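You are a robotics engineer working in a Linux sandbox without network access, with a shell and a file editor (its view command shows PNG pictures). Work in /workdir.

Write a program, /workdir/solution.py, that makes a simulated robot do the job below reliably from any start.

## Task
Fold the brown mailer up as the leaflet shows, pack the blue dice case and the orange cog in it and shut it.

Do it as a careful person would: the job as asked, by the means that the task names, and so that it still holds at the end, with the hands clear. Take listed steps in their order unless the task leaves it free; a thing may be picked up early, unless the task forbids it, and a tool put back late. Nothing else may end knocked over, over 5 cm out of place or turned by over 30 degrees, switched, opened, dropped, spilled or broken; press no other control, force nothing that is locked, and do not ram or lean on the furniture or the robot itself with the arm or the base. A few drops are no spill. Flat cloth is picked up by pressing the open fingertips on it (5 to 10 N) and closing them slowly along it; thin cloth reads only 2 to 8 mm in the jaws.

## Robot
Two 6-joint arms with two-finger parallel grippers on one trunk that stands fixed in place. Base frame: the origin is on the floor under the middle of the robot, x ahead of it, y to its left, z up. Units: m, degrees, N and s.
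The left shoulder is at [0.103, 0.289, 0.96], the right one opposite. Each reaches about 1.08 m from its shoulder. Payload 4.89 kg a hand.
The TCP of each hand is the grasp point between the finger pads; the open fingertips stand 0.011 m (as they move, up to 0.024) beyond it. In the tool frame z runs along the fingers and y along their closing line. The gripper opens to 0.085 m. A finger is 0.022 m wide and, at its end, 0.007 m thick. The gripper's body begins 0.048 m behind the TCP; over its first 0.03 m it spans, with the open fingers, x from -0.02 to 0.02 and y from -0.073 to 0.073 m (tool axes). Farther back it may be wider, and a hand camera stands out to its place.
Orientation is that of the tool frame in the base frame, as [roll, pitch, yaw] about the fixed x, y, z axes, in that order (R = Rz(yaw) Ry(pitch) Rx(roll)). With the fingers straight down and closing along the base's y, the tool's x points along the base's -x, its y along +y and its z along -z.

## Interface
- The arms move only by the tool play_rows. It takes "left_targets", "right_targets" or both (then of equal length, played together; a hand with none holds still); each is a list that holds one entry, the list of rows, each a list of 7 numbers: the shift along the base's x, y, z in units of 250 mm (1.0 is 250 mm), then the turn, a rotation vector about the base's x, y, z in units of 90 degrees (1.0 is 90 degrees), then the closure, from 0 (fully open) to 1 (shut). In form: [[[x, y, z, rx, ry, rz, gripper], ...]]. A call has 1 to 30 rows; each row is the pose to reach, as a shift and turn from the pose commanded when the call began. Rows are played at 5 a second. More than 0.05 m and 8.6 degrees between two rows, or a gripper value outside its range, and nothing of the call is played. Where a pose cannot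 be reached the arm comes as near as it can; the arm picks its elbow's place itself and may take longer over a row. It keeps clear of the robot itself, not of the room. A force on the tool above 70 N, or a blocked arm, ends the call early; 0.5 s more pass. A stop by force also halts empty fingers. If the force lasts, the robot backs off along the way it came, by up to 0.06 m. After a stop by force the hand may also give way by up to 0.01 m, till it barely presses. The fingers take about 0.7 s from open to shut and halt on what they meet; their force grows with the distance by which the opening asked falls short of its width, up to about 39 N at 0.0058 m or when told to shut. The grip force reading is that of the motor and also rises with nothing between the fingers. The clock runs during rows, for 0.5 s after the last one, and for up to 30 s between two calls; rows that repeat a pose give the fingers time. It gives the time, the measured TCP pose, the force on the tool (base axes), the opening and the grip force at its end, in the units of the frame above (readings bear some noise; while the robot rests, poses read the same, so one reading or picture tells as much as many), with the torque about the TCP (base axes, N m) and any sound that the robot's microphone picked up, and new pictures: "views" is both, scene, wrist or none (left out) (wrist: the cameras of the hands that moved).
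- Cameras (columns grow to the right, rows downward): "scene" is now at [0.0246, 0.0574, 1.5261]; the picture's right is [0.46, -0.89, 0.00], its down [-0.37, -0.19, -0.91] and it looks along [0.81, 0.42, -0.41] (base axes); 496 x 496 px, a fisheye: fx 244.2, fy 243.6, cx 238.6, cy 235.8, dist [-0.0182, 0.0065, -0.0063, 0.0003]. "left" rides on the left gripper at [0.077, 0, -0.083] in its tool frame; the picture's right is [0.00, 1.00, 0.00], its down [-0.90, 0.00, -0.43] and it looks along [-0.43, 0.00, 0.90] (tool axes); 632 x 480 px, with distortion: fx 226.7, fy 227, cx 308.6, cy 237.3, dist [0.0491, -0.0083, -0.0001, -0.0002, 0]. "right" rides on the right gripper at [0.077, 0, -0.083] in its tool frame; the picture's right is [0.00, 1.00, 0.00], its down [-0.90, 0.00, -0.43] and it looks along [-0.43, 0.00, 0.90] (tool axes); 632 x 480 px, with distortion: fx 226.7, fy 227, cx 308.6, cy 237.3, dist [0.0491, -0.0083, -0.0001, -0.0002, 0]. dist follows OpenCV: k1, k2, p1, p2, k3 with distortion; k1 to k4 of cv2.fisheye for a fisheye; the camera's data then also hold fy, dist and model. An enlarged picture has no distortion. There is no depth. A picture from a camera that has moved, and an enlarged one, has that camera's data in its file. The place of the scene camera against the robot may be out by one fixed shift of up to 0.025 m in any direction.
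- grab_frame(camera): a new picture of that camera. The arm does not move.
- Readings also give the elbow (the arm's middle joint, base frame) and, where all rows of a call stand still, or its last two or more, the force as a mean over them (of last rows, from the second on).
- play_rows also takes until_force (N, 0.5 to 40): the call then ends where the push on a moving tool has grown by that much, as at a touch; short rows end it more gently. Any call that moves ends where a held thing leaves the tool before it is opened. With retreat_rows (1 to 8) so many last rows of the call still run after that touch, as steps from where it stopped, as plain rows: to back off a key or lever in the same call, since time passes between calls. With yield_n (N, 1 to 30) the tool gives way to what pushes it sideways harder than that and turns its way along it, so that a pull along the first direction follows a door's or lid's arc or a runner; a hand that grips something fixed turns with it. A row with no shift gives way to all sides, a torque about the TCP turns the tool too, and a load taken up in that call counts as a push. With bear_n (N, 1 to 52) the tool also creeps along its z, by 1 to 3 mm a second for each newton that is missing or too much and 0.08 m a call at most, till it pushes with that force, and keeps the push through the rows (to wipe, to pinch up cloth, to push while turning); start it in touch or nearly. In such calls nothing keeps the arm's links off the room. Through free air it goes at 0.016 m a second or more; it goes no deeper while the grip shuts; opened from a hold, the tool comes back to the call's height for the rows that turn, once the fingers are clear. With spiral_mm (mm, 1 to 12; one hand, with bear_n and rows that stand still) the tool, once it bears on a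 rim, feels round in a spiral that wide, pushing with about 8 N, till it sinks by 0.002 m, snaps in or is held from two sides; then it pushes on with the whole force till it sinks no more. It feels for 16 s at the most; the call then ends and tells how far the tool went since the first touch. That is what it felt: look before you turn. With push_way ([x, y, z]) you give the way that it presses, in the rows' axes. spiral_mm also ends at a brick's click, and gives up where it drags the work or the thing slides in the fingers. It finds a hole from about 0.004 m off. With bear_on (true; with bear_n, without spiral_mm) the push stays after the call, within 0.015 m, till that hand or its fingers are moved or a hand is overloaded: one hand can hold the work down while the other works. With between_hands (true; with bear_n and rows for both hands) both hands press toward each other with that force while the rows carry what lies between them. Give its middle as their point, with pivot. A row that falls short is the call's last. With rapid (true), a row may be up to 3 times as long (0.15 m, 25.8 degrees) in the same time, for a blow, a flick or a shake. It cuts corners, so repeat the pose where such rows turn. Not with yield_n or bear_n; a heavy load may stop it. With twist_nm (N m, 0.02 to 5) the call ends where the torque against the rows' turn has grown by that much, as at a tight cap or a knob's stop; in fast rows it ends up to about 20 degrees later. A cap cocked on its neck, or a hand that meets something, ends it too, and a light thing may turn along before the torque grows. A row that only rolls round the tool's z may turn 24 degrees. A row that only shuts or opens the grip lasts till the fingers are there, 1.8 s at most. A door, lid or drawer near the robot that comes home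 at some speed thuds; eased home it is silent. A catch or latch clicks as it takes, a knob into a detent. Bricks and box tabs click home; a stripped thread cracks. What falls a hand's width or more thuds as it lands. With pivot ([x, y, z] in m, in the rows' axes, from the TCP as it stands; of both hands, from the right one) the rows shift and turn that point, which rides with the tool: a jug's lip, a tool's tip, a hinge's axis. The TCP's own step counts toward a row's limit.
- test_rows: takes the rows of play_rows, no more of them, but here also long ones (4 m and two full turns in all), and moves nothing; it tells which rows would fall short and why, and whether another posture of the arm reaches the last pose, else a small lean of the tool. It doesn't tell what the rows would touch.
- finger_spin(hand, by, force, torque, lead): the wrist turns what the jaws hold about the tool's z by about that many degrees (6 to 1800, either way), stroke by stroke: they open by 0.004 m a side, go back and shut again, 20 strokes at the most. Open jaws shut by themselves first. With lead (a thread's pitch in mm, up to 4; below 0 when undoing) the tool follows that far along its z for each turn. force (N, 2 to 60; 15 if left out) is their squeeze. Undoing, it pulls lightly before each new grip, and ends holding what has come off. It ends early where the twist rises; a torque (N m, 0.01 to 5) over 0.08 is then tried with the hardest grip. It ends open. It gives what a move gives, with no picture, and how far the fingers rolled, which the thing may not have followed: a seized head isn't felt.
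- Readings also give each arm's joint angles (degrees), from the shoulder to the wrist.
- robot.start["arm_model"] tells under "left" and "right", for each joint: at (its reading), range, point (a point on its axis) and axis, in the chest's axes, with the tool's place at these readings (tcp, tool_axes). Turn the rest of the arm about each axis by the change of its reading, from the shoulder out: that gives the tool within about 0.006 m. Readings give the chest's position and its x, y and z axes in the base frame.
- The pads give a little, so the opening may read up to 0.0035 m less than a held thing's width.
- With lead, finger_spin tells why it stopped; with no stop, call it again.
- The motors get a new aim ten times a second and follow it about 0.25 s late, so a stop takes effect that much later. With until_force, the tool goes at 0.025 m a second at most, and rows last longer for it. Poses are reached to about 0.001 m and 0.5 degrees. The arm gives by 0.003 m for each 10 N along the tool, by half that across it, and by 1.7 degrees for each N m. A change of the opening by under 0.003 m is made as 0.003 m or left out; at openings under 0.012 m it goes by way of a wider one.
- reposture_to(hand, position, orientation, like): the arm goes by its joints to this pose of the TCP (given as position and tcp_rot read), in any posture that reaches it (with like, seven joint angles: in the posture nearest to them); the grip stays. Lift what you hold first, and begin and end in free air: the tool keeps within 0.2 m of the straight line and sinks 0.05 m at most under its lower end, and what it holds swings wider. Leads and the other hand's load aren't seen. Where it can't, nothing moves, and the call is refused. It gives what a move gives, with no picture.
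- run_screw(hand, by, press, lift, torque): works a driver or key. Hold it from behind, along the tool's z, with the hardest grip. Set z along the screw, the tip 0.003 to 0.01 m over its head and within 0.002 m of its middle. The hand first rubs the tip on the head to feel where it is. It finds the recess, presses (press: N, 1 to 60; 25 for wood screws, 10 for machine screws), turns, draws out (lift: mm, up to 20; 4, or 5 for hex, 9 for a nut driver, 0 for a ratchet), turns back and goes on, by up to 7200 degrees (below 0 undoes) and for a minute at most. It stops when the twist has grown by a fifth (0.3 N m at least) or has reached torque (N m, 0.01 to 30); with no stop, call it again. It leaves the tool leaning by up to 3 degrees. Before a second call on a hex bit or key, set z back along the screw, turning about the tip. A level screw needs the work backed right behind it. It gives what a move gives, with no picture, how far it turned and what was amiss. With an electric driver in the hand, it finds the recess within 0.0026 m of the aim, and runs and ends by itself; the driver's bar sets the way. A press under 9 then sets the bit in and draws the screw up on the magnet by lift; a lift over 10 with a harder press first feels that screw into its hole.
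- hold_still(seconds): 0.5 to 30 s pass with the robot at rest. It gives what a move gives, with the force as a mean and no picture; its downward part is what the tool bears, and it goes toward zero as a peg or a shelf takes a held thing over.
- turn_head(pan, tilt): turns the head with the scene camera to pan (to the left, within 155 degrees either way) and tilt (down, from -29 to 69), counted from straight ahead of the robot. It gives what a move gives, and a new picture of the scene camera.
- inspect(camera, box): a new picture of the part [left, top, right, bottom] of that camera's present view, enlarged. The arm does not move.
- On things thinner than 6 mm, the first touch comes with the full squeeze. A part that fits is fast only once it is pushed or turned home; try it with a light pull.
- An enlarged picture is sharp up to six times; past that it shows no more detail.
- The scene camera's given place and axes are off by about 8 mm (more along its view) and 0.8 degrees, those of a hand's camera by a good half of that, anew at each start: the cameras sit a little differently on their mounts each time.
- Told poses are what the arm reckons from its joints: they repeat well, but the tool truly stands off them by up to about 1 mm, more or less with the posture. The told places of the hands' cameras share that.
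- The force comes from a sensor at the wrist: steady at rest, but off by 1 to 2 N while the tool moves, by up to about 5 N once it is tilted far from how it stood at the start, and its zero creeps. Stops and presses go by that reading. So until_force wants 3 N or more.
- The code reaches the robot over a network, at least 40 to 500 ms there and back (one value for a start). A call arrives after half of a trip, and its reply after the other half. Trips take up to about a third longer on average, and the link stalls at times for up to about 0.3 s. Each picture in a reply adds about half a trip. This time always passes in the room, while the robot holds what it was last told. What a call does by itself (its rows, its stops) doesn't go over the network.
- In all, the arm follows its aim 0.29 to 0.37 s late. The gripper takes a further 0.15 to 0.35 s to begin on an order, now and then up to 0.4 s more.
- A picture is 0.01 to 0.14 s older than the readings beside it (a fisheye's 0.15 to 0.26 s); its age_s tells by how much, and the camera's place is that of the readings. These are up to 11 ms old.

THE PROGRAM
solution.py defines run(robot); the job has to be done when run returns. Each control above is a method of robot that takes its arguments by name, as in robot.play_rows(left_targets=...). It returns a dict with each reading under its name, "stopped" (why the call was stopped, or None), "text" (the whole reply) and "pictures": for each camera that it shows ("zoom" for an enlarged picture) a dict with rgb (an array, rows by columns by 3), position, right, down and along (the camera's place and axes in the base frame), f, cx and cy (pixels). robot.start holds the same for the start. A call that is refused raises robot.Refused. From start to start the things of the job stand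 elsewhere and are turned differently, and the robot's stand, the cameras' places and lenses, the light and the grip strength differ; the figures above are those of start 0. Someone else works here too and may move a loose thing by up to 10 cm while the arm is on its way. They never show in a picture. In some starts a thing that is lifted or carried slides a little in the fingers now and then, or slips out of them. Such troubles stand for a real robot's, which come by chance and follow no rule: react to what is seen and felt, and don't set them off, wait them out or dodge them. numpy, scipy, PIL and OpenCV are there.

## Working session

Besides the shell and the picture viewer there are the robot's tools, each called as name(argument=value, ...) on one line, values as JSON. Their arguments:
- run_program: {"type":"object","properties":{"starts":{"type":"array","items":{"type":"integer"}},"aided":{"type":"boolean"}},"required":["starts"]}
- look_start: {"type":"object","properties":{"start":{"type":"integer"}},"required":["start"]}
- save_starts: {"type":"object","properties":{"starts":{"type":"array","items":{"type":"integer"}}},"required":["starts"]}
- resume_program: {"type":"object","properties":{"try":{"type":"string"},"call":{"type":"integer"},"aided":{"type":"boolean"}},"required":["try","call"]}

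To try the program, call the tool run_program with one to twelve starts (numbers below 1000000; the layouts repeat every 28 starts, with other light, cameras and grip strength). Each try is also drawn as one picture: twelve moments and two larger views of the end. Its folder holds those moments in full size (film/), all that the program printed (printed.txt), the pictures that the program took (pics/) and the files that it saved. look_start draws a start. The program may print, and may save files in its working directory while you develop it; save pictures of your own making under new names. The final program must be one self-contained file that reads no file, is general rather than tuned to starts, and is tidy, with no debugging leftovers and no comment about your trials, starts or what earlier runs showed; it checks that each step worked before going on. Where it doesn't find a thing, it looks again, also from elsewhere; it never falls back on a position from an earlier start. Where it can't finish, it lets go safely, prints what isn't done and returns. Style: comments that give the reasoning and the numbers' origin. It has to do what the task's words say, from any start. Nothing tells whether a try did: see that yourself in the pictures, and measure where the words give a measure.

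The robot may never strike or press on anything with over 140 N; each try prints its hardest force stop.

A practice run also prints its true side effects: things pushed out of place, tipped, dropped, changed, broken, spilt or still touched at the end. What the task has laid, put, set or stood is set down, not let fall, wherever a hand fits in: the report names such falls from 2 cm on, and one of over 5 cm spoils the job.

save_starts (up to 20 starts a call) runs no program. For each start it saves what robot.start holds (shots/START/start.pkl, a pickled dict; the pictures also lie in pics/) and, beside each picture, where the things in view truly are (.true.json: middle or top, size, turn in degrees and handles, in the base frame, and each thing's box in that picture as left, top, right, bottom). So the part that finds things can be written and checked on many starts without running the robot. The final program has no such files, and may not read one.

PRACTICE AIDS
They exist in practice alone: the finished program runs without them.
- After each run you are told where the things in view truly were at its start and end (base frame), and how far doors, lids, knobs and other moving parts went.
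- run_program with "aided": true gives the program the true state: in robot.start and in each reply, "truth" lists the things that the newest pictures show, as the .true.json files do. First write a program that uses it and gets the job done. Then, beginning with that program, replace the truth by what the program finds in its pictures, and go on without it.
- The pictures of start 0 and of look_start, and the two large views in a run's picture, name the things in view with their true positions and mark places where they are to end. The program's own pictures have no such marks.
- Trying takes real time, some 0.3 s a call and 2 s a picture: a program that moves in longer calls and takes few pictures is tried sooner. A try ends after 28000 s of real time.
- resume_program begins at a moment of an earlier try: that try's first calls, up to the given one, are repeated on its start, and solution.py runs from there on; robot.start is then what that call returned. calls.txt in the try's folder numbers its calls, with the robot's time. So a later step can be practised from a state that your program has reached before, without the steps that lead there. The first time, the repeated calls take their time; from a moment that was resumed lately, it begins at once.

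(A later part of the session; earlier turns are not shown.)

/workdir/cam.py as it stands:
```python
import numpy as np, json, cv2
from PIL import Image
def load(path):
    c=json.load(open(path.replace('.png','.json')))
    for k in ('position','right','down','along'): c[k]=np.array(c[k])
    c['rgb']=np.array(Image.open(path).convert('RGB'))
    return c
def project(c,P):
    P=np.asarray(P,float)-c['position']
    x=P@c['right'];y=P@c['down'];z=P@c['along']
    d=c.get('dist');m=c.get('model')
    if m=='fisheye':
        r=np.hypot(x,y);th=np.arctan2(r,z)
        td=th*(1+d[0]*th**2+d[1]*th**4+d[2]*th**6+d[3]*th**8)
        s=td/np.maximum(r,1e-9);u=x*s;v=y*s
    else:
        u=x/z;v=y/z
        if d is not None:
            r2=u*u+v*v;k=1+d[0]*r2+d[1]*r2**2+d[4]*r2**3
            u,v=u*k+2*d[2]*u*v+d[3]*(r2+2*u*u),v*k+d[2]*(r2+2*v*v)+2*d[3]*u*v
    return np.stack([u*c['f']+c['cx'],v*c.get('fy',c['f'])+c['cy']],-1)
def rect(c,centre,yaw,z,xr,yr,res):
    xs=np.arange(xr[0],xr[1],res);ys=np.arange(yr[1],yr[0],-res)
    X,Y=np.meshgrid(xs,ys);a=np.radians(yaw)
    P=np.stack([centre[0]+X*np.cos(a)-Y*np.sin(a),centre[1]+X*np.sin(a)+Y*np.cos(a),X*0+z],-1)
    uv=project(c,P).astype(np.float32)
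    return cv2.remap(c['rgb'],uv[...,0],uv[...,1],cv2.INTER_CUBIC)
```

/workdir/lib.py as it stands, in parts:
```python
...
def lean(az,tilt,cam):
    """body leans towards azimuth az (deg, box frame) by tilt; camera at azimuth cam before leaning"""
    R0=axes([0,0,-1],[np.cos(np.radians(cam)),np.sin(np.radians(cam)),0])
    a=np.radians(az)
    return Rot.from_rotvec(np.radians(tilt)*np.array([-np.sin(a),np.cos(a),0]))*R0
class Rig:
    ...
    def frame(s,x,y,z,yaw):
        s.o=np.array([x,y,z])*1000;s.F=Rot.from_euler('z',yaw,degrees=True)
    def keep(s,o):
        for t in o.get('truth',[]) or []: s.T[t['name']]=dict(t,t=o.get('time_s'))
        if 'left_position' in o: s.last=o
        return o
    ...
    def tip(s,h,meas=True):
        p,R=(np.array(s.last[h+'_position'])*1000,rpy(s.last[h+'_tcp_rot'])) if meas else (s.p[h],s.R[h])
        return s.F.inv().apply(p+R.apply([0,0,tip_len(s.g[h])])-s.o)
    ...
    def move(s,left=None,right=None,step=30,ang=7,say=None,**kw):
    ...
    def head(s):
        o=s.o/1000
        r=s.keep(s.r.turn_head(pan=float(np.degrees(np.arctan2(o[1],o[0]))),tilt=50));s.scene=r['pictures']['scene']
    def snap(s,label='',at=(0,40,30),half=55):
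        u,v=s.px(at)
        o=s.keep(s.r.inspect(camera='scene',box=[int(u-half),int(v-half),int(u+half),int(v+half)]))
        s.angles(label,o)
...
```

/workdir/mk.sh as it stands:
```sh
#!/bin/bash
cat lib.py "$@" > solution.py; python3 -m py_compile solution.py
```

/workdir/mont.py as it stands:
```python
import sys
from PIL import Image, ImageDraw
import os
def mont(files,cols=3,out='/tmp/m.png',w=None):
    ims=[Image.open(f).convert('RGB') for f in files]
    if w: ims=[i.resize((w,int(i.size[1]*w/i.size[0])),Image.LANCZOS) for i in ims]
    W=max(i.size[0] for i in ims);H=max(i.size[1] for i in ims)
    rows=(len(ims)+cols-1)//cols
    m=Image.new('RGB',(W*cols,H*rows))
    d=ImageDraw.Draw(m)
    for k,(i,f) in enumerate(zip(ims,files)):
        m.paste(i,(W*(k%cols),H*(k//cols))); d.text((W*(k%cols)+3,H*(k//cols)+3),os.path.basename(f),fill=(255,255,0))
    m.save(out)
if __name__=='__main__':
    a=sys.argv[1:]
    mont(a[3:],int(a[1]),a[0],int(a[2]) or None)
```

```bash
cd /workdir; cat > e1.py <<'E'
def run(robot):
    r=Rig(robot); r.frame(0.642,-0.033,0.740,-90); r.head()
    r.move(left=[(None,)]*4,bear_n=50,push_way=[0,0,-1],bear_on=True,say='bear')
    def arc(a,pre=8):
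        t=np.radians(a); return ([50,-54-11-63*np.cos(t)+pre,-0.3+63*np.sin(t)],)
    r.move(right=[([50,-127,-1],),([50,-120,-1],)],step=2,say='push')
    for a in (6,12,18,24,30,36,42):
        r.move(right=[arc(a)],step=4,say=a)
        if a in(18,30,42): r.snap(a,at=(30,-60,20),half=40)
    r.move(right=[([50,-92,45],)],step=4,say='60');r.snap(60,at=(30,-60,20),half=40)
    r.move(right=[([50,-100,40],),([50,-125,25],),([50,-132,10],)],step=6,say='rel');r.snap('rel',at=(30,-60,20),half=40)
    r.move(right=[([50,-120,15],),([50,-80,45],),([50,-66,45],)],step=6,say='90');r.snap(90,at=(30,-60,20),half=40)
    r.move(right=[([50,-120,35],)],step=6,say='rel');r.snap('rel',at=(30,-60,20),half=40)
E
./mk.sh e1.py
```

```text
(no output)
```

resume_program(try="008_start5", call=5, aided=true)

```text
start 5: the program ran to its end; ended at 41 s after 21 calls; force stops 0; side effects: pm box is still touched; picture: runs/010_start5/film.png
truly, at the start (base frame, m): brown mailer middle [0.642, -0.033, 0.741], turned -90.0 degrees; blue dice case middle [0.807, -0.295, 0.749], turned -178.0 degrees; brown mailer inside top [0.646, -0.033, 0.743], turned -90.0 degrees; orange cog middle [0.825, 0.233, 0.748], turned 151.0 degrees; brown mailer right inner wall middle [0.641, -0.227, 0.741], turned to 0.0 degrees (shut 90.0, open 0.0); brown mailer right wall top middle [0.641, -0.193, 0.741], turned to 0.0 degrees (shut 90.0, open 0.0); brown mailer right back ear middle [0.726, -0.147, 0.741], turned to 0.0 degrees (shut 90.0, open 0.0); brown mailer right outer wall middle [0.641, -0.158, 0.741], turned to -0.0 degrees (shut 90.0, open 0.0); brown mailer right lid wing middle [0.811, -0.138, 0.741], turned to 0.0 degrees (shut 90.0, open 0.0); brown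 mailer right front ear middle [0.557, -0.146, 0.741], turned to -0.0 degrees (shut 90.0, open 0.0); brown mailer left inner wall middle [0.642, 0.161, 0.741], turned to 0.0 degrees (shut 90.0, open 0.0); brown mailer left wall top middle [0.642, 0.127, 0.741], turned to 0.0 degrees (shut 90.0, open 0.0); brown mailer left outer wall middle [0.642, 0.092, 0.741], turned to -0.0 degrees (shut 90.0, open 0.0); brown mailer left front ear middle [0.558, 0.081, 0.741], turned to -0.0 degrees (shut 90.0, open 0.0); brown mailer left back ear middle [0.726, 0.081, 0.741], turned to 0.0 degrees (shut 90.0, open 0.0); brown mailer back wall middle [0.727, -0.033, 0.741], turned to -0.0 degrees (shut 90.0, open 0.0)
truly, at the end (base frame, m): brown mailer middle [0.653, -0.028, 0.741], turned -84.0 degrees; blue dice case middle [0.807, -0.295, 0.749], turned -178.0 degrees; brown mailer inside top [0.657, -0.028, 0.743], turned -84.0 degrees; orange cog middle [0.825, 0.233, 0.748], turned 151.0 degrees; brown mailer front wall middle [0.573, -0.037, 0.759], turned to 33.4 degrees (shut 90.0, open 0.0); brown mailer left outer wall middle [0.64, 0.096, 0.742], turned to 0.1 degrees (shut 90.0, open 0.0); brown mailer back wall middle [0.738, -0.019, 0.742], turned to 0.0 degrees (shut 90.0, open 0.0); brown mailer right front ear middle [0.586, -0.15, 0.758], turned to 0.0 degrees (shut 90.0, open 0.0); brown mailer left front ear middle [0.562, 0.077, 0.758], turned to 0.0 degrees (shut 90.0, open 0.0); brown mailer left back ear middle [0.725, 0.094, 0.742], turned to 0.0 degrees (shut 90.0, open 0.0); brown mailer left wall top middle [0.636, 0.131, 0.742], turned to 0.0 degrees (shut 90.0, open 0.0); brown mailer right outer wall middle [0.666, -0.152, 0.742], turned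 to 0.0 degrees (shut 90.0, open 0.0); brown mailer left inner wall middle [0.632, 0.165, 0.742], turned to -0.0 degrees (shut 90.0, open 0.0); brown mailer right back ear middle [0.749, -0.132, 0.742], turned to 0.1 degrees (shut 90.0, open 0.0); brown mailer lid middle [0.821, -0.01, 0.742], turned to -0.0 degrees (shut 90.0, open 0.0); brown mailer left lid wing middle [0.81, 0.094, 0.742], turned to 0.0 degrees (shut 90.0, open 0.0)
truly, parts that move: brown mailer right inner wall turns from 90 (shut) to 0 (open) degrees: 0 at the start, 0 to 0 on the way, 0 at the end; brown mailer right wall top turns from 90 (shut) to 0 (open) degrees: 0 at the start, 0 to 0 on the way, -0 at the end; brown mailer right back ear turns from 90 (shut) to 0 (open) degrees: 0 at the start, 0 to 0.1 on the way, 0.1 at the end; brown mailer right outer wall turns from 90 (shut) to 0 (open) degrees: -0 at the start, -0 to 0.1 on the way, 0 at the end; brown mailer right lid wing turns from 90 (shut) to 0 (open) degrees: 0 at the start, 0 to 0 on the way, 0 at the end; brown mailer right front ear turns from 90 (shut) to 0 (open) degrees: -0 at the start, -0 to -0 on the way, 0 at the end; brown mailer left inner wall turns from 90 (shut) to 0 (open) degrees: 0 at the start, 0 to 0 on the way, -0 at the end; brown mailer left wall top turns from 90 (shut) to 0 (open) degrees: 0 at the start, 0 to 0 on the way, 0 at the end
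bear t=14.5 | l tip [-29.9, 0.5, 7.7] F [-0.4, -10.5, 50.4] w 85.8
push t=16.8 | r tip [51.1, -126.0, -0.3] F [4.1, -15.5, 4.9] w 0.0
6 t=18.1 | r tip [51.5, -124.9, 4.9] F [2.9, -10.4, -1.4] w 0.0
12 t=19.4 | r tip [51.3, -123.7, 10.9] F [2.2, -11.2, -2.0] w 0.0
18 t=20.6 | r tip [51.5, -122.3, 17.4] F [2.5, -11.2, -1.9] w 0.0
  # 18 BW=0 FW=16 LBE=0 LFE=0 LIW=0 LOW=0 LWT=0 L=-0 RBE=0 RFE=0 ROW=0 RWT=-0 [([-1.0, 3.0, 1.0], -89.0, 0)]
24 t=22.3 | r tip [51.4, -120.1, 24.2] F [2.9, -10.9, -0.7] w 0.0
30 t=23.6 | r tip [51.4, -116.7, 30.8] F [4.0, -12.0, 1.4] w 0.0
  # 30 BW=0 FW=30 LBE=0 LFE=0 LIW=0 LOW=0 LWT=0 L=-0 RBE=0 RFE=0 ROW=0 RWT=-0 [([-1.0, 3.0, 1.0], -89.0, 0)]
36 t=25.2 | r tip [51.4, -112.9, 37.2] F [3.1, -11.4, 2.4] w 0.0
42 t=26.5 | r tip [51.2, -108.0, 42.8] F [3.5, -11.5, 3.7] w 0.0
  # 42 BW=0 FW=43 LBE=0 LFE=0 LIW=0 LOW=0 LWT=0 L=-0 RBE=0 RFE=0 ROW=0 RWT=-0 [([-1.0, 3.0, 1.0], -89.0, 0)]
60 t=28.6 | r tip [51.1, -96.9, 52.3] F [5.3, -17.5, 18.2] w 0.0
  # 60 BW=0 FW=56 LBE=0 LFE=0 LIW=0 LOW=0 LWT=0 L=-0 RBE=0 RFE=0 ROW=0 RWT=-0 [([-1.0, 3.0, 1.0], -89.0, 0)]
rel t=32.7 | r tip [50.7, -131.8, 9.9] F [0.0, 0.0, -0.1] w 0.0
  # rel BW=0 FW=26 LBE=0 LFE=0 LIW=0 LOW=0 LWT=0 L=-0 RBE=0 RFE=0 ROW=0 RWT=-0 [([-1.0, 3.0, 1.0], -89.0, 0)]
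90 t=37.0 | r tip [51.6, -73.8, 43.1] F [4.9, -23.1, 3.1] w 0.0
  # 90 BW=0 FW=68 LBE=0 LFE=0 LIW=0 LOW=0 LWT=0 L=-0 RBE=0 RFE=0 ROW=0 RWT=-0 [([-5.0, 11.0, 1.0], -84.0, 0)]
rel t=40.2 | r tip [50.4, -120.1, 35.0] F [0.3, 0.3, 0.0] w 0.0
  # rel BW=0 FW=33 LBE=0 LFE=0 LIW=-0 LLW=0 LOW=0 LWT=0 L=-0 RBE=0 RFE=0 ROW=0 [([-5.0, 11.0, 1.0], -84.0, 0)]
```

```bash
cd /workdir/runs/010_start5; python3 /workdir/mont.py /tmp/m.png 3 400 $(ls pics/*zoom.png | tail -6)
```

```text
(no output)
```

View /tmp/m.png

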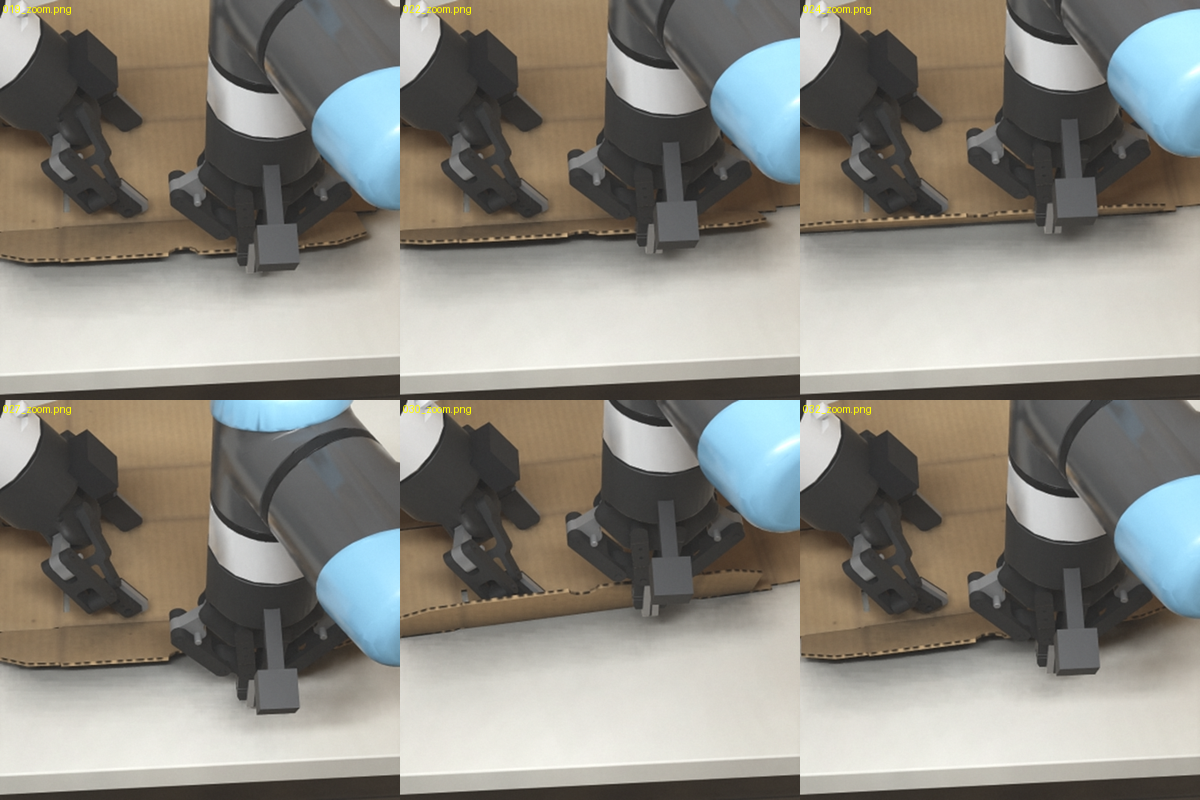

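```bash
cd /workdir; pip list 2>/dev/null | head -40; cat > e1.py <<'E'
def run(robot):
    r=Rig(robot); r.frame(0.653,-0.028,0.740,-84); r.head()
    r.move(left=[(r.tip('left')+[0,0,40],)])
    r.move(left=[((-40,42,40),lean(135,45,135),0),((-40,42,14),)])
    r.move(left=[(None,)]*8,bear_n=30,push_way=[0,0,-1],bear_on=True,say='bear')
    def edge(a):
        t=np.radians(a); return ([50,-54-11-63*np.cos(t),63*np.sin(t)-10],)
    def face(a,rad=53):
        t=np.radians(a); return ([50,-54-11-rad*np.cos(t)-1.5*np.sin(t),1.5+rad*np.sin(t)-1.5*np.cos(t)],)
    r.move(right=[([50,-128,24],)]+[edge(a) for a in range(35,91,5)],step=8,say=90);r.snap(90,at=(30,-60,20),half=40)
    r.move(right=[edge(a) for a in range(85,34,-10)],step=8);r.snap('rel',at=(30,-60,20),half=40)
    for top in (115,140,165):
        r.move(right=[edge(a) for a in range(45,86,10)]+[face(a) for a in range(90,top+1,5)],step=10,say=top);r.snap(top,at=(30,-60,20),half=40)
        r.move(right=[face(a) for a in range(top,89,-10)]+[edge(a) for a in range(85,34,-10)],step=12);r.snap('rel',at=(30,-60,20),half=40)
    r.keep(robot.hold_still(seconds=20));r.snap('rel20',at=(30,-60,20),half=40)
E
./mk.sh e1.py
```

```text
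(no output)
```

resume_program(try="010_start5", call=25, aided=true)

```text
start 5: the program ran to its end; ended at 104 s after 22 calls; force stops 0; side effects: pm box is still touched; picture: runs/011_start5/film.png
truly, at the start (base frame, m): brown mailer middle [0.642, -0.033, 0.741], turned -90.0 degrees; blue dice case middle [0.807, -0.295, 0.749], turned -178.0 degrees; brown mailer inside top [0.646, -0.033, 0.743], turned -90.0 degrees; orange cog middle [0.825, 0.233, 0.748], turned 151.0 degrees; brown mailer right inner wall middle [0.641, -0.227, 0.741], turned to 0.0 degrees (shut 90.0, open 0.0); brown mailer right wall top middle [0.641, -0.193, 0.741], turned to 0.0 degrees (shut 90.0, open 0.0); brown mailer right back ear middle [0.726, -0.147, 0.741], turned to 0.0 degrees (shut 90.0, open 0.0); brown mailer right outer wall middle [0.641, -0.158, 0.741], turned to -0.0 degrees (shut 90.0, open 0.0); brown mailer right lid wing middle [0.811, -0.138, 0.741], turned to 0.0 degrees (shut 90.0, open 0.0); brown mailer right front ear middle [0.557, -0.146, 0.741], turned to -0.0 degrees (shut 90.0, open 0.0); brown mailer left inner wall middle [0.642, 0.161, 0.741], turned to 0.0 degrees (shut 90.0, open 0.0); brown mailer left wall top middle [0.642, 0.127, 0.741], turned to 0.0 degrees (shut 90.0, open 0.0); brown mailer left outer wall middle [0.642, 0.092, 0.741], turned to -0.0 degrees (shut 90.0, open 0.0); brown mailer left front ear middle [0.558, 0.081, 0.741], turned to -0.0 degrees (shut 90.0, open 0.0); brown mailer left back ear middle [0.726, 0.081, 0.741], turned to 0.0 degrees (shut 90.0, open 0.0); brown mailer back wall middle [0.727, -0.033, 0.741], turned to -0.0 degrees (shut 90.0, open 0.0)
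truly, at the end (base frame, m): brown mailer middle [0.656, -0.029, 0.741], turned -83.0 degrees; blue dice case middle [0.807, -0.295, 0.749], turned -178.0 degrees; brown mailer inside top [0.66, -0.028, 0.743], turned -83.0 degrees; orange cog middle [0.825, 0.233, 0.748], turned 151.0 degrees; brown mailer back wall middle [0.741, -0.018, 0.741], turned to 0.0 degrees (shut 90.0, open 0.0); brown mailer left back ear middle [0.725, 0.095, 0.742], turned to 0.0 degrees (shut 90.0, open 0.0); brown mailer front wall middle [0.599, -0.036, 0.773], turned to 84.1 degrees (shut 90.0, open 0.0); brown mailer right front ear middle [0.6, -0.146, 0.77], turned to -33.3 degrees (shut 90.0, open 0.0); brown mailer left outer wall middle [0.64, 0.095, 0.742], turned to 0.0 degrees (shut 90.0, open 0.0); brown mailer left wall top middle [0.636, 0.13, 0.742], turned to 0.0 degrees (shut 90.0, open 0.0); brown mailer lid middle [0.824, -0.008, 0.742], turned to -0.0 degrees (shut 90.0, open 0.0); brown mailer left lid wing middle [0.811, 0.097, 0.742], turned to 0.0 degrees (shut 90.0, open 0.0); brown mailer left front ear middle [0.572, 0.071, 0.77], turned to -33.3 degrees (shut 90.0, open 0.0); brown mailer right outer wall middle [0.671, -0.153, 0.742], turned to 0.0 degrees (shut 90.0, open 0.0); brown mailer left inner wall middle [0.632, 0.164, 0.742], turned to -0.0 degrees (shut 90.0, open 0.0); brown mailer right back ear middle [0.753, -0.131, 0.742], turned to 0.1 degrees (shut 90.0, open 0.0)
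truly, parts that move: brown mailer right inner wall turns from 90 (shut) to 0 (open) degrees: 0 at the start, 0 to 0 on the way, 0 at the end; brown mailer right wall top turns from 90 (shut) to 0 (open) degrees: 0 at the start, 0 to 0 on the way, -0 at the end; brown mailer right back ear turns from 90 (shut) to 0 (open) degrees: 0 at the start, 0 to 0.1 on the way, 0.1 at the end; brown mailer right outer wall turns from 90 (shut) to 0 (open) degrees: -0 at the start, -0 to 0.1 on the way, 0 at the end; brown mailer right lid wing turns from 90 (shut) to 0 (open) degrees: 0 at the start, 0 to 0 on the way, 0 at the end; brown mailer right front ear turns from 90 (shut) to 0 (open) degrees: -0 at the start, -62.9 to -0 on the way, -33.3 at the end; brown mailer left inner wall turns from 90 (shut) to 0 (open) degrees: 0 at the start, 0 to 0 on the way, -0 at the end; brown mailer left wall top turns from 90 (shut) to 0 (open) degrees: 0 at the start, 0 to 0 on the way, 0 at the end
   ! ['stopped in row 2 (left hand): the held thing left the tool; the commanded pose is now the measured one']
bear t=47.7 | l tip [-40.0, 41.8, 9.7] F [-0.9, -7.8, 29.7] w 0.0
90 t=51.8 | r tip [50.2, -65.6, 52.6] F [1.2, -2.9, 1.8] w 0.0
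  # 90 BW=0 FW=89 LBE=0 LFE=0 LIW=-0 LLW=0 LOW=0 LWT=0 L=0 RFE=0 ROW=0 RWT=-0 [([0.0, 2.0, 1.0], -83.0, 0)]
  # rel BW=0 FW=44 LBE=0 LFE=0 LIW=-0 LLW=0 LOW=0 LWT=0 L=-0 RFE=0 ROW=0 RWT=-0 [([0.0, 2.0, 2.0], -83.0, 0)]
115 t=59.7 | r tip [50.6, -43.9, 49.4] F [-0.0, -4.0, 0.9] w 0.0
  # 115 BW=0 FW=112 LBE=0 LFE=0 LIW=-0 LLW=0 LOW=0 LWT=0 L=-0 RFE=0 ROW=0 RWT=-0 [([1.0, 2.0, 2.0], -83.0, 0)]
  # rel BW=0 FW=58 LBE=0 LFE=0 LIW=-0 LLW=0 LOW=0 LWT=0 L=-0 RBE=0 RFE=0 ROW=0 [([1.0, 2.0, 2.0], -83.0, 0)]
140 t=68.2 | r tip [50.4, -25.0, 37.8] F [1.4, -4.2, 4.3] w 0.0
  # 140 BW=0 FW=136 LBE=0 LFE=-3 LLW=0 LOW=0 LWT=0 L=-0 RBE=0 RFE=-3 ROW=0 RWT=-0 [([1.0, 2.0, 1.0], -83.0, 0)]
  # rel BW=0 FW=71 LBE=0 LFE=-1 LIW=-0 LLW=0 LOW=0 LWT=0 L=-0 RBE=0 RFE=-1 ROW=0 [([1.0, 2.0, 2.0], -83.0, 0)]
165 t=78.2 | r tip [49.8, -15.5, 24.9] F [-0.0, -9.8, 16.9] w 0.0
  # 165 BW=0 FW=157 LBE=0 LFE=-63 LLW=0 LOW=0 LWT=0 L=-0 RBE=0 RFE=-63 ROW=0 RWT=-0 [([1.0, 2.0, 1.0], -83.0, 0)]
  # rel BW=0 FW=84 LBE=0 LFE=-33 LIW=-0 LLW=0 LOW=0 LWT=0 L=-0 RBE=0 RFE=-33 ROW=0 [([1.0, 3.0, 2.0], -83.0, 0)]
  # rel20 BW=0 FW=84 LBE=0 LFE=-33 LIW=-0 LLW=0 LOW=0 LWT=0 L=-0 RBE=0 RFE=-33 ROW=0 [([1.0, 3.0, 1.0], -83.0, 0)]
```

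```bash
cd /workdir
python3 - <<'E'
from cam import *
import json
ims=[]
for i in range(28):
    c=load(f'shots/{i}/pics/000_scene.png')
    im=rect(c,(0,0),-90,0.74,(-0.9,0.9),(0.2,1.4),0.006).copy()
    for x in (0.4,0.6,0.8,1.0,1.2):
        v=int((1.4-x)/0.006); cv2.line(im,(0,v),(300,v),(0,0,255),1); cv2.putText(im,str(x),(0,v-1),0,0.35,(255,255,0))
    cv2.line(im,(150,0),(150,200),(0,0,255),1)
    cv2.putText(im,str(i),(270,15),0,0.5,(255,0,0),2)
    ims.append(im[:200,:300])
ims+= [ims[0]*0]*2
Image.fromarray(np.vstack([np.hstack(ims[k*6:k*6+6]) for k in range(5)])).save('/tmp/m.png')
E
```

```text
(no output)
```

View /tmp/m.png

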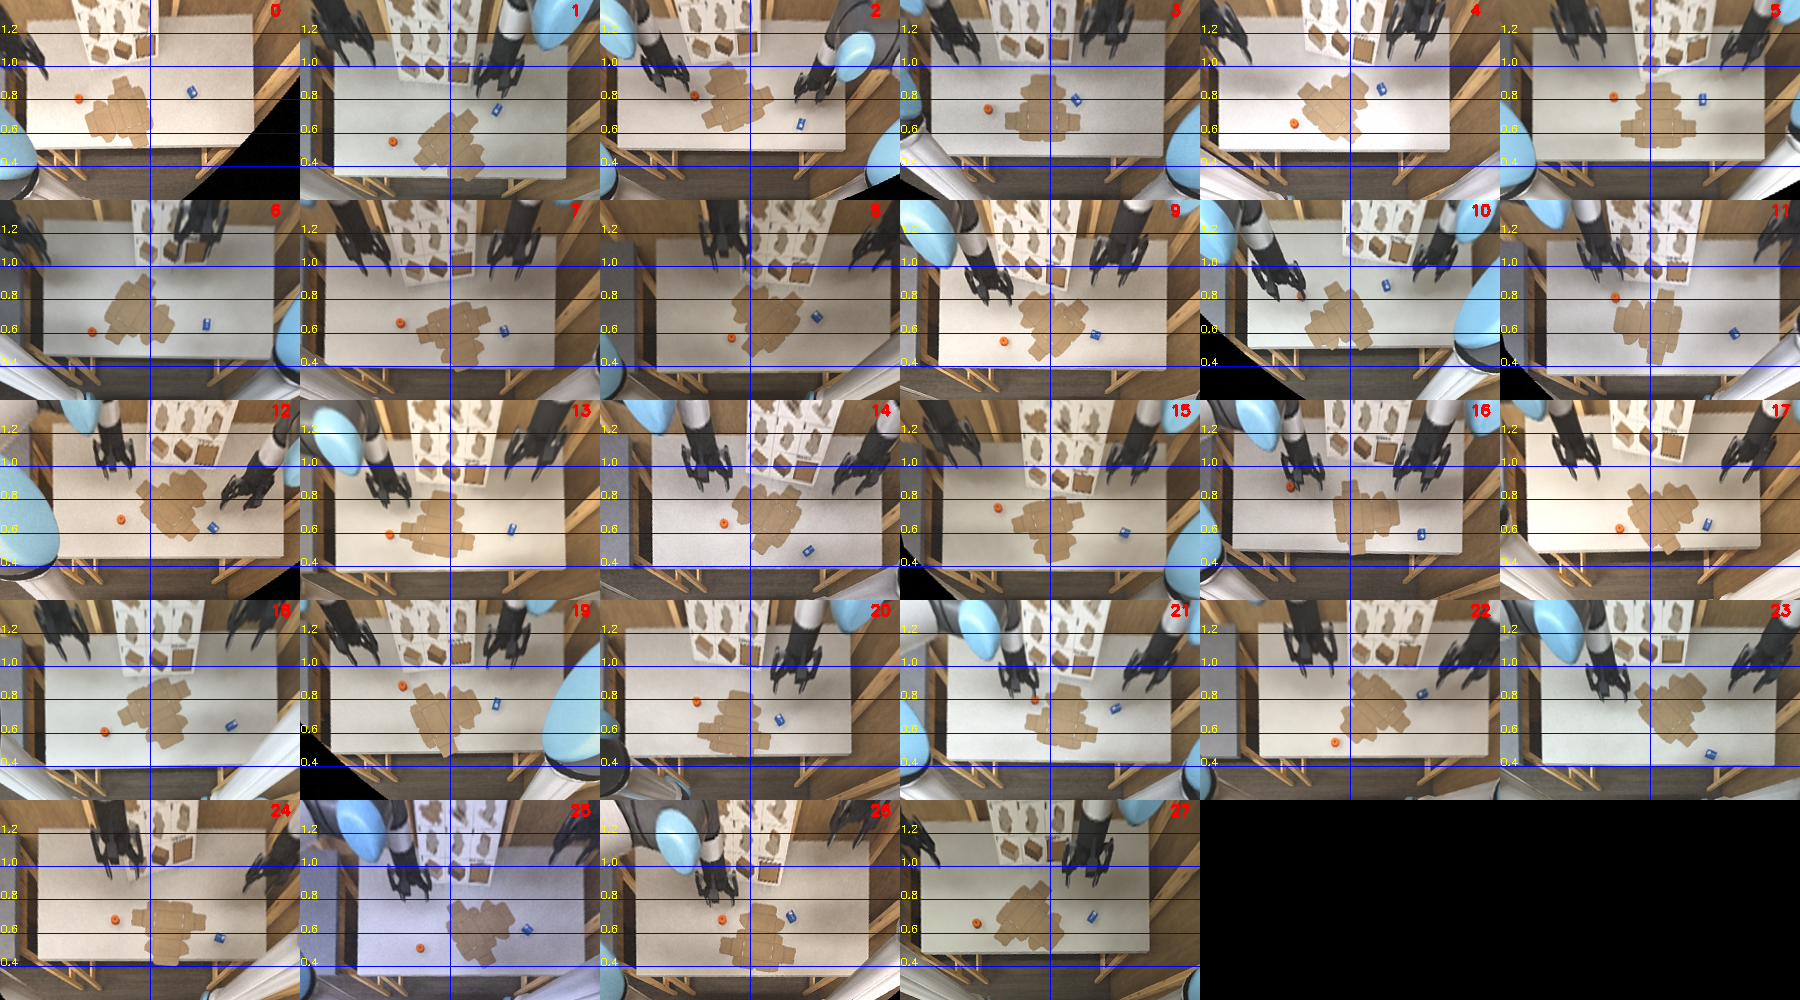

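```bash
cd /workdir; python3 - <<'E'
import importlib
for m in ('mujoco','matplotlib','numba','torch','sklearn','trimesh','skimage'):
    try: importlib.import_module(m); print(m,'ok')
    except Exception as e: print(m,'no')
E
cat > model.py <<'E'
"""offline geometry: blank, gripper, arm (mm)"""
import numpy as np, cv2, pickle
from scipy.spatial.transform import Rotation as Rot
def mir(p,sx=1,sy=1): return [(x*sx,y*sy) for x,y in p]
def sym(p): return list(p)+[(-x,y) for x,y in p[::-1]]
def symy(p): return list(p)+[(x,-y) for x,y in p[::-1]]
EAR=[(90,57),(134,57.5),(138,61),(138,99.5),(113,112.5),(90,114)]
WING=[(82,117.5),(91,119),(100,123),(110,130),(118,137),(127,148),(135.5,163),(135.5,195),(82,213.5)]
# name:(parent,pivot,axis,polygon)
P={'floor':(None,None,None,[(93,-54),(93,54),(-93,54),(-93,-54)]),
 'FW':('floor',(0,-54),(-1,0),sym([(90,-54),(90,-116.7),(10.5,-116.7),(8,-110),(3,-106.5)])),
 'BW':('floor',(0,54),(1,0),sym([(90,54),(90,117)])),
 'L':('BW',(0,117),(1,0),sym([(82,117),(82,221.4)])),
 'TF':('L',(0,221.4),(1,0),sym([(77,221.4),(77,258),(74.5,267),(68,274.5),(58,277.3)]))}
for n,s in(('R',1),('L',-1)):
    ax=(0,-s)
    P[n+'FE']=('FW',(90*s,0),ax,mir(EAR,s,-1));P[n+'BE']=('BW',(90*s,0),ax,mir(EAR,s,1))
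    P[n+'LW']=('L',(82*s,0),ax,mir(WING,s))
    P[n+'OW']=('floor',(93*s,0),ax,mir(symy([(93,55.5),(156.2,55.5)]),s))
    P[n+'WT']=(n+'OW',(156.2*s,0),ax,mir(symy([(156.2,51),(162.9,51)]),s))
    P[n+'IW']=(n+'WT',(162.9*s,0),ax,mir(symy([(162.9,51),(223.5,48),(223.5,38),(227,36),(227,20),(223.5,18)]),s))
def fk(A):
    T={}
    for n,(par,piv,ax,poly) in P.items():
        if par is None: T[n]=(np.eye(3),np.zeros(3));continue
        R=Rot.from_rotvec(np.array([ax[0],ax[1],0.])*np.radians(A.get(n,0))).as_matrix();c=np.array([piv[0],piv[1],1.5])
        Rp,tp=T[par];T[n]=(Rp@R,tp+Rp@(c-R@c))
    return T
def poly3(A,z=1.5):
    T=fk(A);return {n:np.c_[np.array(P[n][3],float),np.full(len(P[n][3]),z)]@T[n][0].T+T[n][1] for n in P}
def sd2(poly,q):
    poly=np.array(poly,float);a=poly;b=np.roll(poly,-1,0);e=b-a
    w=q[:,None]-a;t=np.clip((w*e).sum(-1)/(e*e).sum(-1),0,1);d=np.linalg.norm(w-t[...,None]*e,axis=-1).min(1)
    c=((a[:,1]>q[:,1:2])!=(b[:,1]>q[:,1:2]))&(q[:,0:1]<e[:,0]*(q[:,1:2]-a[:,1])/np.where(e[:,1]==0,1e-9,e[:,1])+a[:,0])
    return np.where(c.sum(1)%2,-d,d)
def pdist(A,pts):
    T=fk(A);out={}
    for n in P:
        q=(pts-T[n][1])@T[n][0];dz=np.abs(q[:,2]-1.5)-1.5
        m=dz<40
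        d=np.full(len(q),99.)
        if m.any():
            a=sd2(P[n][3],q[m,:2]);b=dz[m]
            d[m]=np.hypot(np.maximum(a,0),np.maximum(b,0))+np.minimum(np.maximum(a,b),0)
        out[n]=d
    return out
def tip_len(w): return 11+np.sqrt(57.5**2-(37-(85-w)/2)**2)-44
def _box(c,h,R=np.eye(3),s=3.0):
    g=[np.linspace(-a,a,max(2,int(np.ceil(2*a/s))+1)) for a in h]
    G=np.stack(np.meshgrid(*g,indexing='ij'),-1).reshape(-1,3)
    G=G[(np.abs(np.abs(G)-np.array(h))<1e-6).any(1)]
    return G@R.T+c
def _link(a,b,hx,r,s=4):
    a=np.array([0,*a]);b=np.array([0,*b]);d=b-a;L=np.linalg.norm(d);z=d/L;x=np.array([1.,0,0])
    return _box((a+b)/2,(hx,r,L/2+r*0.7),np.c_[x,np.cross(z,x),z],s)
def _cyl(z0,z1,r):
    t=np.linspace(0,2*np.pi,40,endpoint=False);return np.array([(r*np.cos(a),r*np.sin(a),z) for z in np.arange(z0,z1+.1,6) for a in t])
_C={}
def gripper(w):
    """dict part->points, tool frame with origin at the finger tips"""
    w=round(w)
    if w in _C: return _C[w]
    G={};e=tip_len(w)-11;y=w/2;B=149.4+e
    for n,s in(('+',1),('-',-1)):
        m=np.array([1,s,1])
        G['pad'+n]=_box((0,y+3.75,-18.75),(11,3.75,18.75),s=2)*m
        G['fin'+n]=np.r_[_box((0,y+10.5,-25),(7,3,19)),_link((y+7.7,-44.5),(y+25.7,-51),13.5,6)]*m
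        G['spr'+n]=_link((y+7.7,-44.5),(13.2,60.9-B),19.5,6)*m
        k=(85-w)/85*0.8;kn=(30.6+31.7*np.cos(k-.119),54.9+31.7*np.sin(k-.119)-B)
        G['cpl'+n]=np.r_[_link((y+25.7,-51),kn,13.5,6),_link(kn,(30.6,54.9-B),13.5,6)]*m
    G['base']=np.r_[_box((0,0,60-B),(24,40,16),s=5),_cyl(-B-60,45-B,39)]
    G['cam']=np.r_[_box((77,0,138.4-83-B-8),(14,14,14),s=5),_link((0,0),(0,1),1,1)*0+(40,0,20-B),_box((55,0,32-B),(20,5,8),s=5)]
    _C[w]=G;return G
def hand_pts(tip,R,w): return {k:R.apply(v)+tip for k,v in gripper(w).items()}
def clear(A,tip,R,w,lim=4):
    H=hand_pts(np.array(tip,float),R,w);names=list(H);pts=np.concatenate([H[k] for k in names]);idx=np.concatenate([[i]*len(H[k]) for i,k in enumerate(names)])
    D=pdist(A,pts);D['table']=pts[:,2];out=[]
    for n,d in D.items():
        for i,k in enumerate(names):
            v=d[idx==i].min()
            if v<lim: out.append((round(float(v),1),k,n))
    return sorted(out)
# ---- arm
_S=pickle.load(open('/workdir/shots/0/start.pkl','rb'))['arm_model']
J=[0,1,3,4,5,6]
def arm_fk(h,q):
    M=_S[h];R=np.eye(3);t=np.zeros(3);pts=[];axs=[]
    for k,j in enumerate(J):
        c=np.array(M['point'][j])*1000+[0,0,960];a=np.array(M['axis'][j]);a=a/np.linalg.norm(a)
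        pts.append(R@c+t);axs.append(R@a)
        r=Rot.from_rotvec(a*np.radians(q[k]-M['at'][j])).as_matrix();t=t+R@(c-r@c);R=R@r
    return R@(np.array(M['tcp'])*1000+[0,0,960])+t,R@np.array(M['tool_axes']).T,np.array(pts),np.array(axs)
LIM=np.array([_S['left']['range'][j] for j in J])
def arm_ik(h,p,R,q):
    q=np.array(q,float)
    for it in range(60):
        t,r,pts,ax=arm_fk(h,q);e=np.r_[(p-t)/300,Rot.from_matrix(R@r.T).as_rotvec()]
        if np.linalg.norm(e)<1e-4: break
        Jm=np.r_[np.cross(ax,t-pts).T/300,ax.T];dq=np.linalg.solve(Jm.T@Jm+1e-4*np.eye(6),Jm.T@e)
        q=np.clip(q+np.degrees(dq*min(1,0.3/np.abs(dq).max())),LIM[:,0],LIM[:,1])
    return q,np.linalg.norm(e)*300
def draw(A,hands,az=-60,el=30,size=500,scale=1.1,c=(0,20,60),label=''):
    a,e=np.radians([az,el]);v=np.array([np.cos(a)*np.cos(e),np.sin(a)*np.cos(e),np.sin(e)]);r=np.array([-np.sin(a),np.cos(a),0]);u=np.cross(v,r)
    im=np.full((size,size,3),240,np.uint8);pts=[];col=[]
    T=fk(A)
    for n in P:
        poly=np.array(P[n][3],float);lo,hi=poly.min(0),poly.max(0)
        g=np.stack(np.meshgrid(np.arange(lo[0],hi[0],.9),np.arange(lo[1],hi[1],.9)),-1).reshape(-1,2);d=sd2(poly,g);g=g[d<0];d=d[d<0]
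        pts.append(np.c_[g,np.full(len(g),1.5)]@T[n][0].T+T[n][1]);sh=.65+.35*abs(T[n][0][:,2]@[.3,.5,.81])
        col.append(np.where((d>-1.2)[:,None],[60,40,20],np.array([200,160,110])*sh))
    for tip,R,w in hands:
        for k,p in hand_pts(np.array(tip,float),R,w).items():
            pts.append(p);col.append(np.tile({'pad':(0,160,255),'cam':(255,0,0),'bas':(90,90,90)}.get(k[:3],(20,20,20)),(len(p),1)))
    pts=np.concatenate(pts)-c;col=np.concatenate(col);o=np.argsort(pts@v)
    x=(size/2+pts@r*scale).astype(int)[o];y=(size/2-pts@u*scale).astype(int)[o];col=col[o];m=(x>0)&(y>0)&(x<size-1)&(y<size-1)
    X=np.stack([x[m],x[m]+1,x[m],x[m]+1],1).ravel();Y=np.stack([y[m],y[m],y[m]+1,y[m]+1],1).ravel();im[Y,X]=np.repeat(col[m],4,0)
    cv2.putText(im,label,(5,15),0,.5,(0,0,0));return im
E
python3 - <<'E'
from model import *
from cam import *
from lib import lean
import glob
# overlay on a real picture: right hand vertical, tip [51.4,-116.7,30.8]; left open lean(180,35,180) tip[-29.9,.5,7.7]
c=load('runs/010_start5/pics/'+sorted(f.split('/')[-1] for f in glob.glob('runs/010_start5/pics/*zoom.png'))[-6])
F=Rot.from_euler('z',-90,degrees=True);o=np.array([642,-33,740])
im=cv2.resize(c['rgb'],None,fx=2,fy=2,interpolation=cv2.INTER_CUBIC);raw=im.copy()
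pp=lambda p:project(c,(F.apply(p)+o)/1000)*2+.5
sh=np.array([0,0])
for tip,R,w in (([51.4,-116.7,30.8],lean(0,0,-90),0),([-29.9,.5,7.7],lean(180,35,180),85)):
    for k,p in hand_pts(np.array(tip),R,w).items():
        if k=='base' or k=='cam': parts=[p] if k=='base' else [p[:-1][p[:-1].shape[0]*0:]]
        h=cv2.convexHull((pp(p)+sh).astype(np.int32));cv2.polylines(im,[h],True,(0,255,0) if k[:3]!='pad' else (255,0,0),1)
for n,p in poly3({'FW':30},3).items(): cv2.polylines(im,[(pp(p+[-1,3,0])+sh).astype(np.int32)],True,(0,0,255),1)
Image.fromarray(np.hstack([raw,im])).save('/tmp/m.png')
E
```

```text
mujoco ok
matplotlib no
numba no
torch no
sklearn no
trimesh no
skimage no
```

View /tmp/m.png

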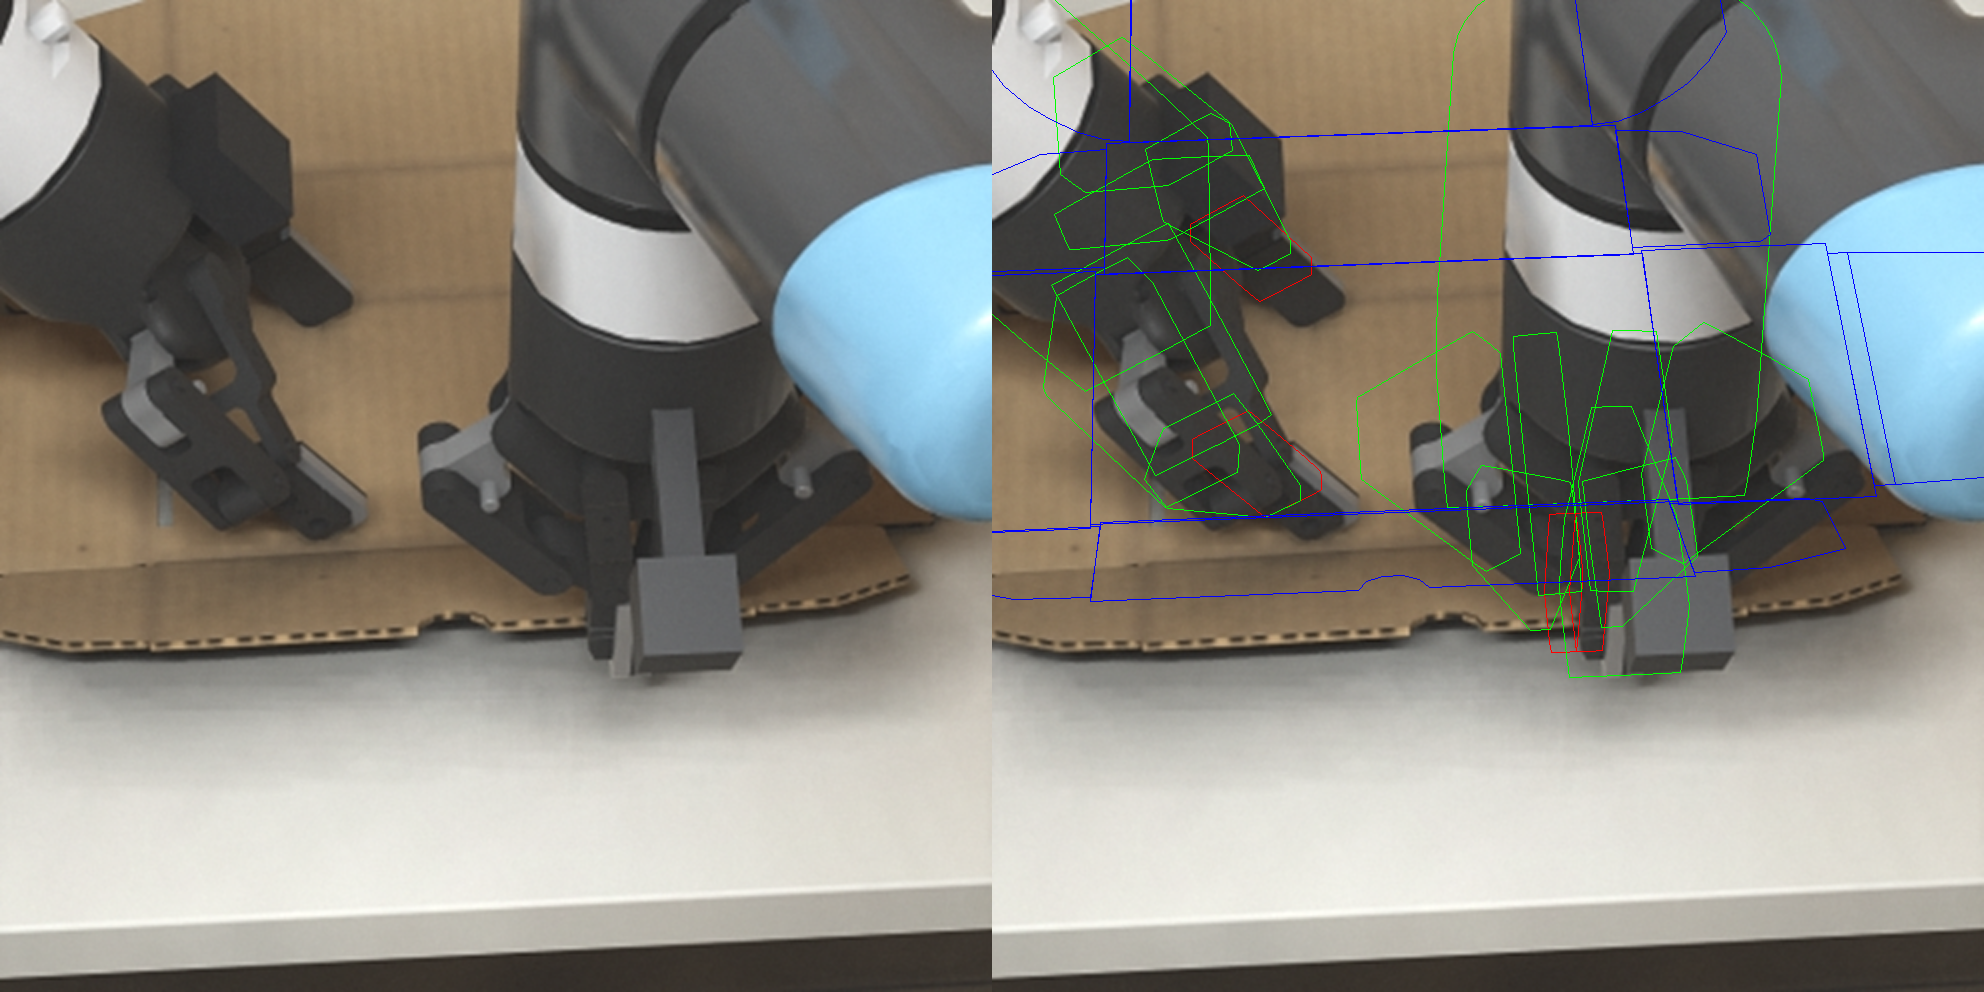

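```bash
cd /workdir; python3 - <<'E'
from cam import *
import mujoco; print(mujoco.__version__)
ims=[]
for cam in('left','right','scene'):
    c=load(f'shots/5/pics/000_{cam}.png')
    im=rect(c,(0,0),-90,0.74,(-0.5,0.5),(0.3,1.1),0.002).copy()
    for x in (0.4,0.45,0.5,0.95,1.0):
        v=int((1.1-x)/0.002); cv2.line(im,(0,v),(500,v),(0,0,255),1); cv2.putText(im,str(x),(0,v-1),0,0.35,(255,255,0))
    ims.append(im)
Image.fromarray(np.hstack(ims)).save('/tmp/m.png')
E
```

```text
3.10.0
```

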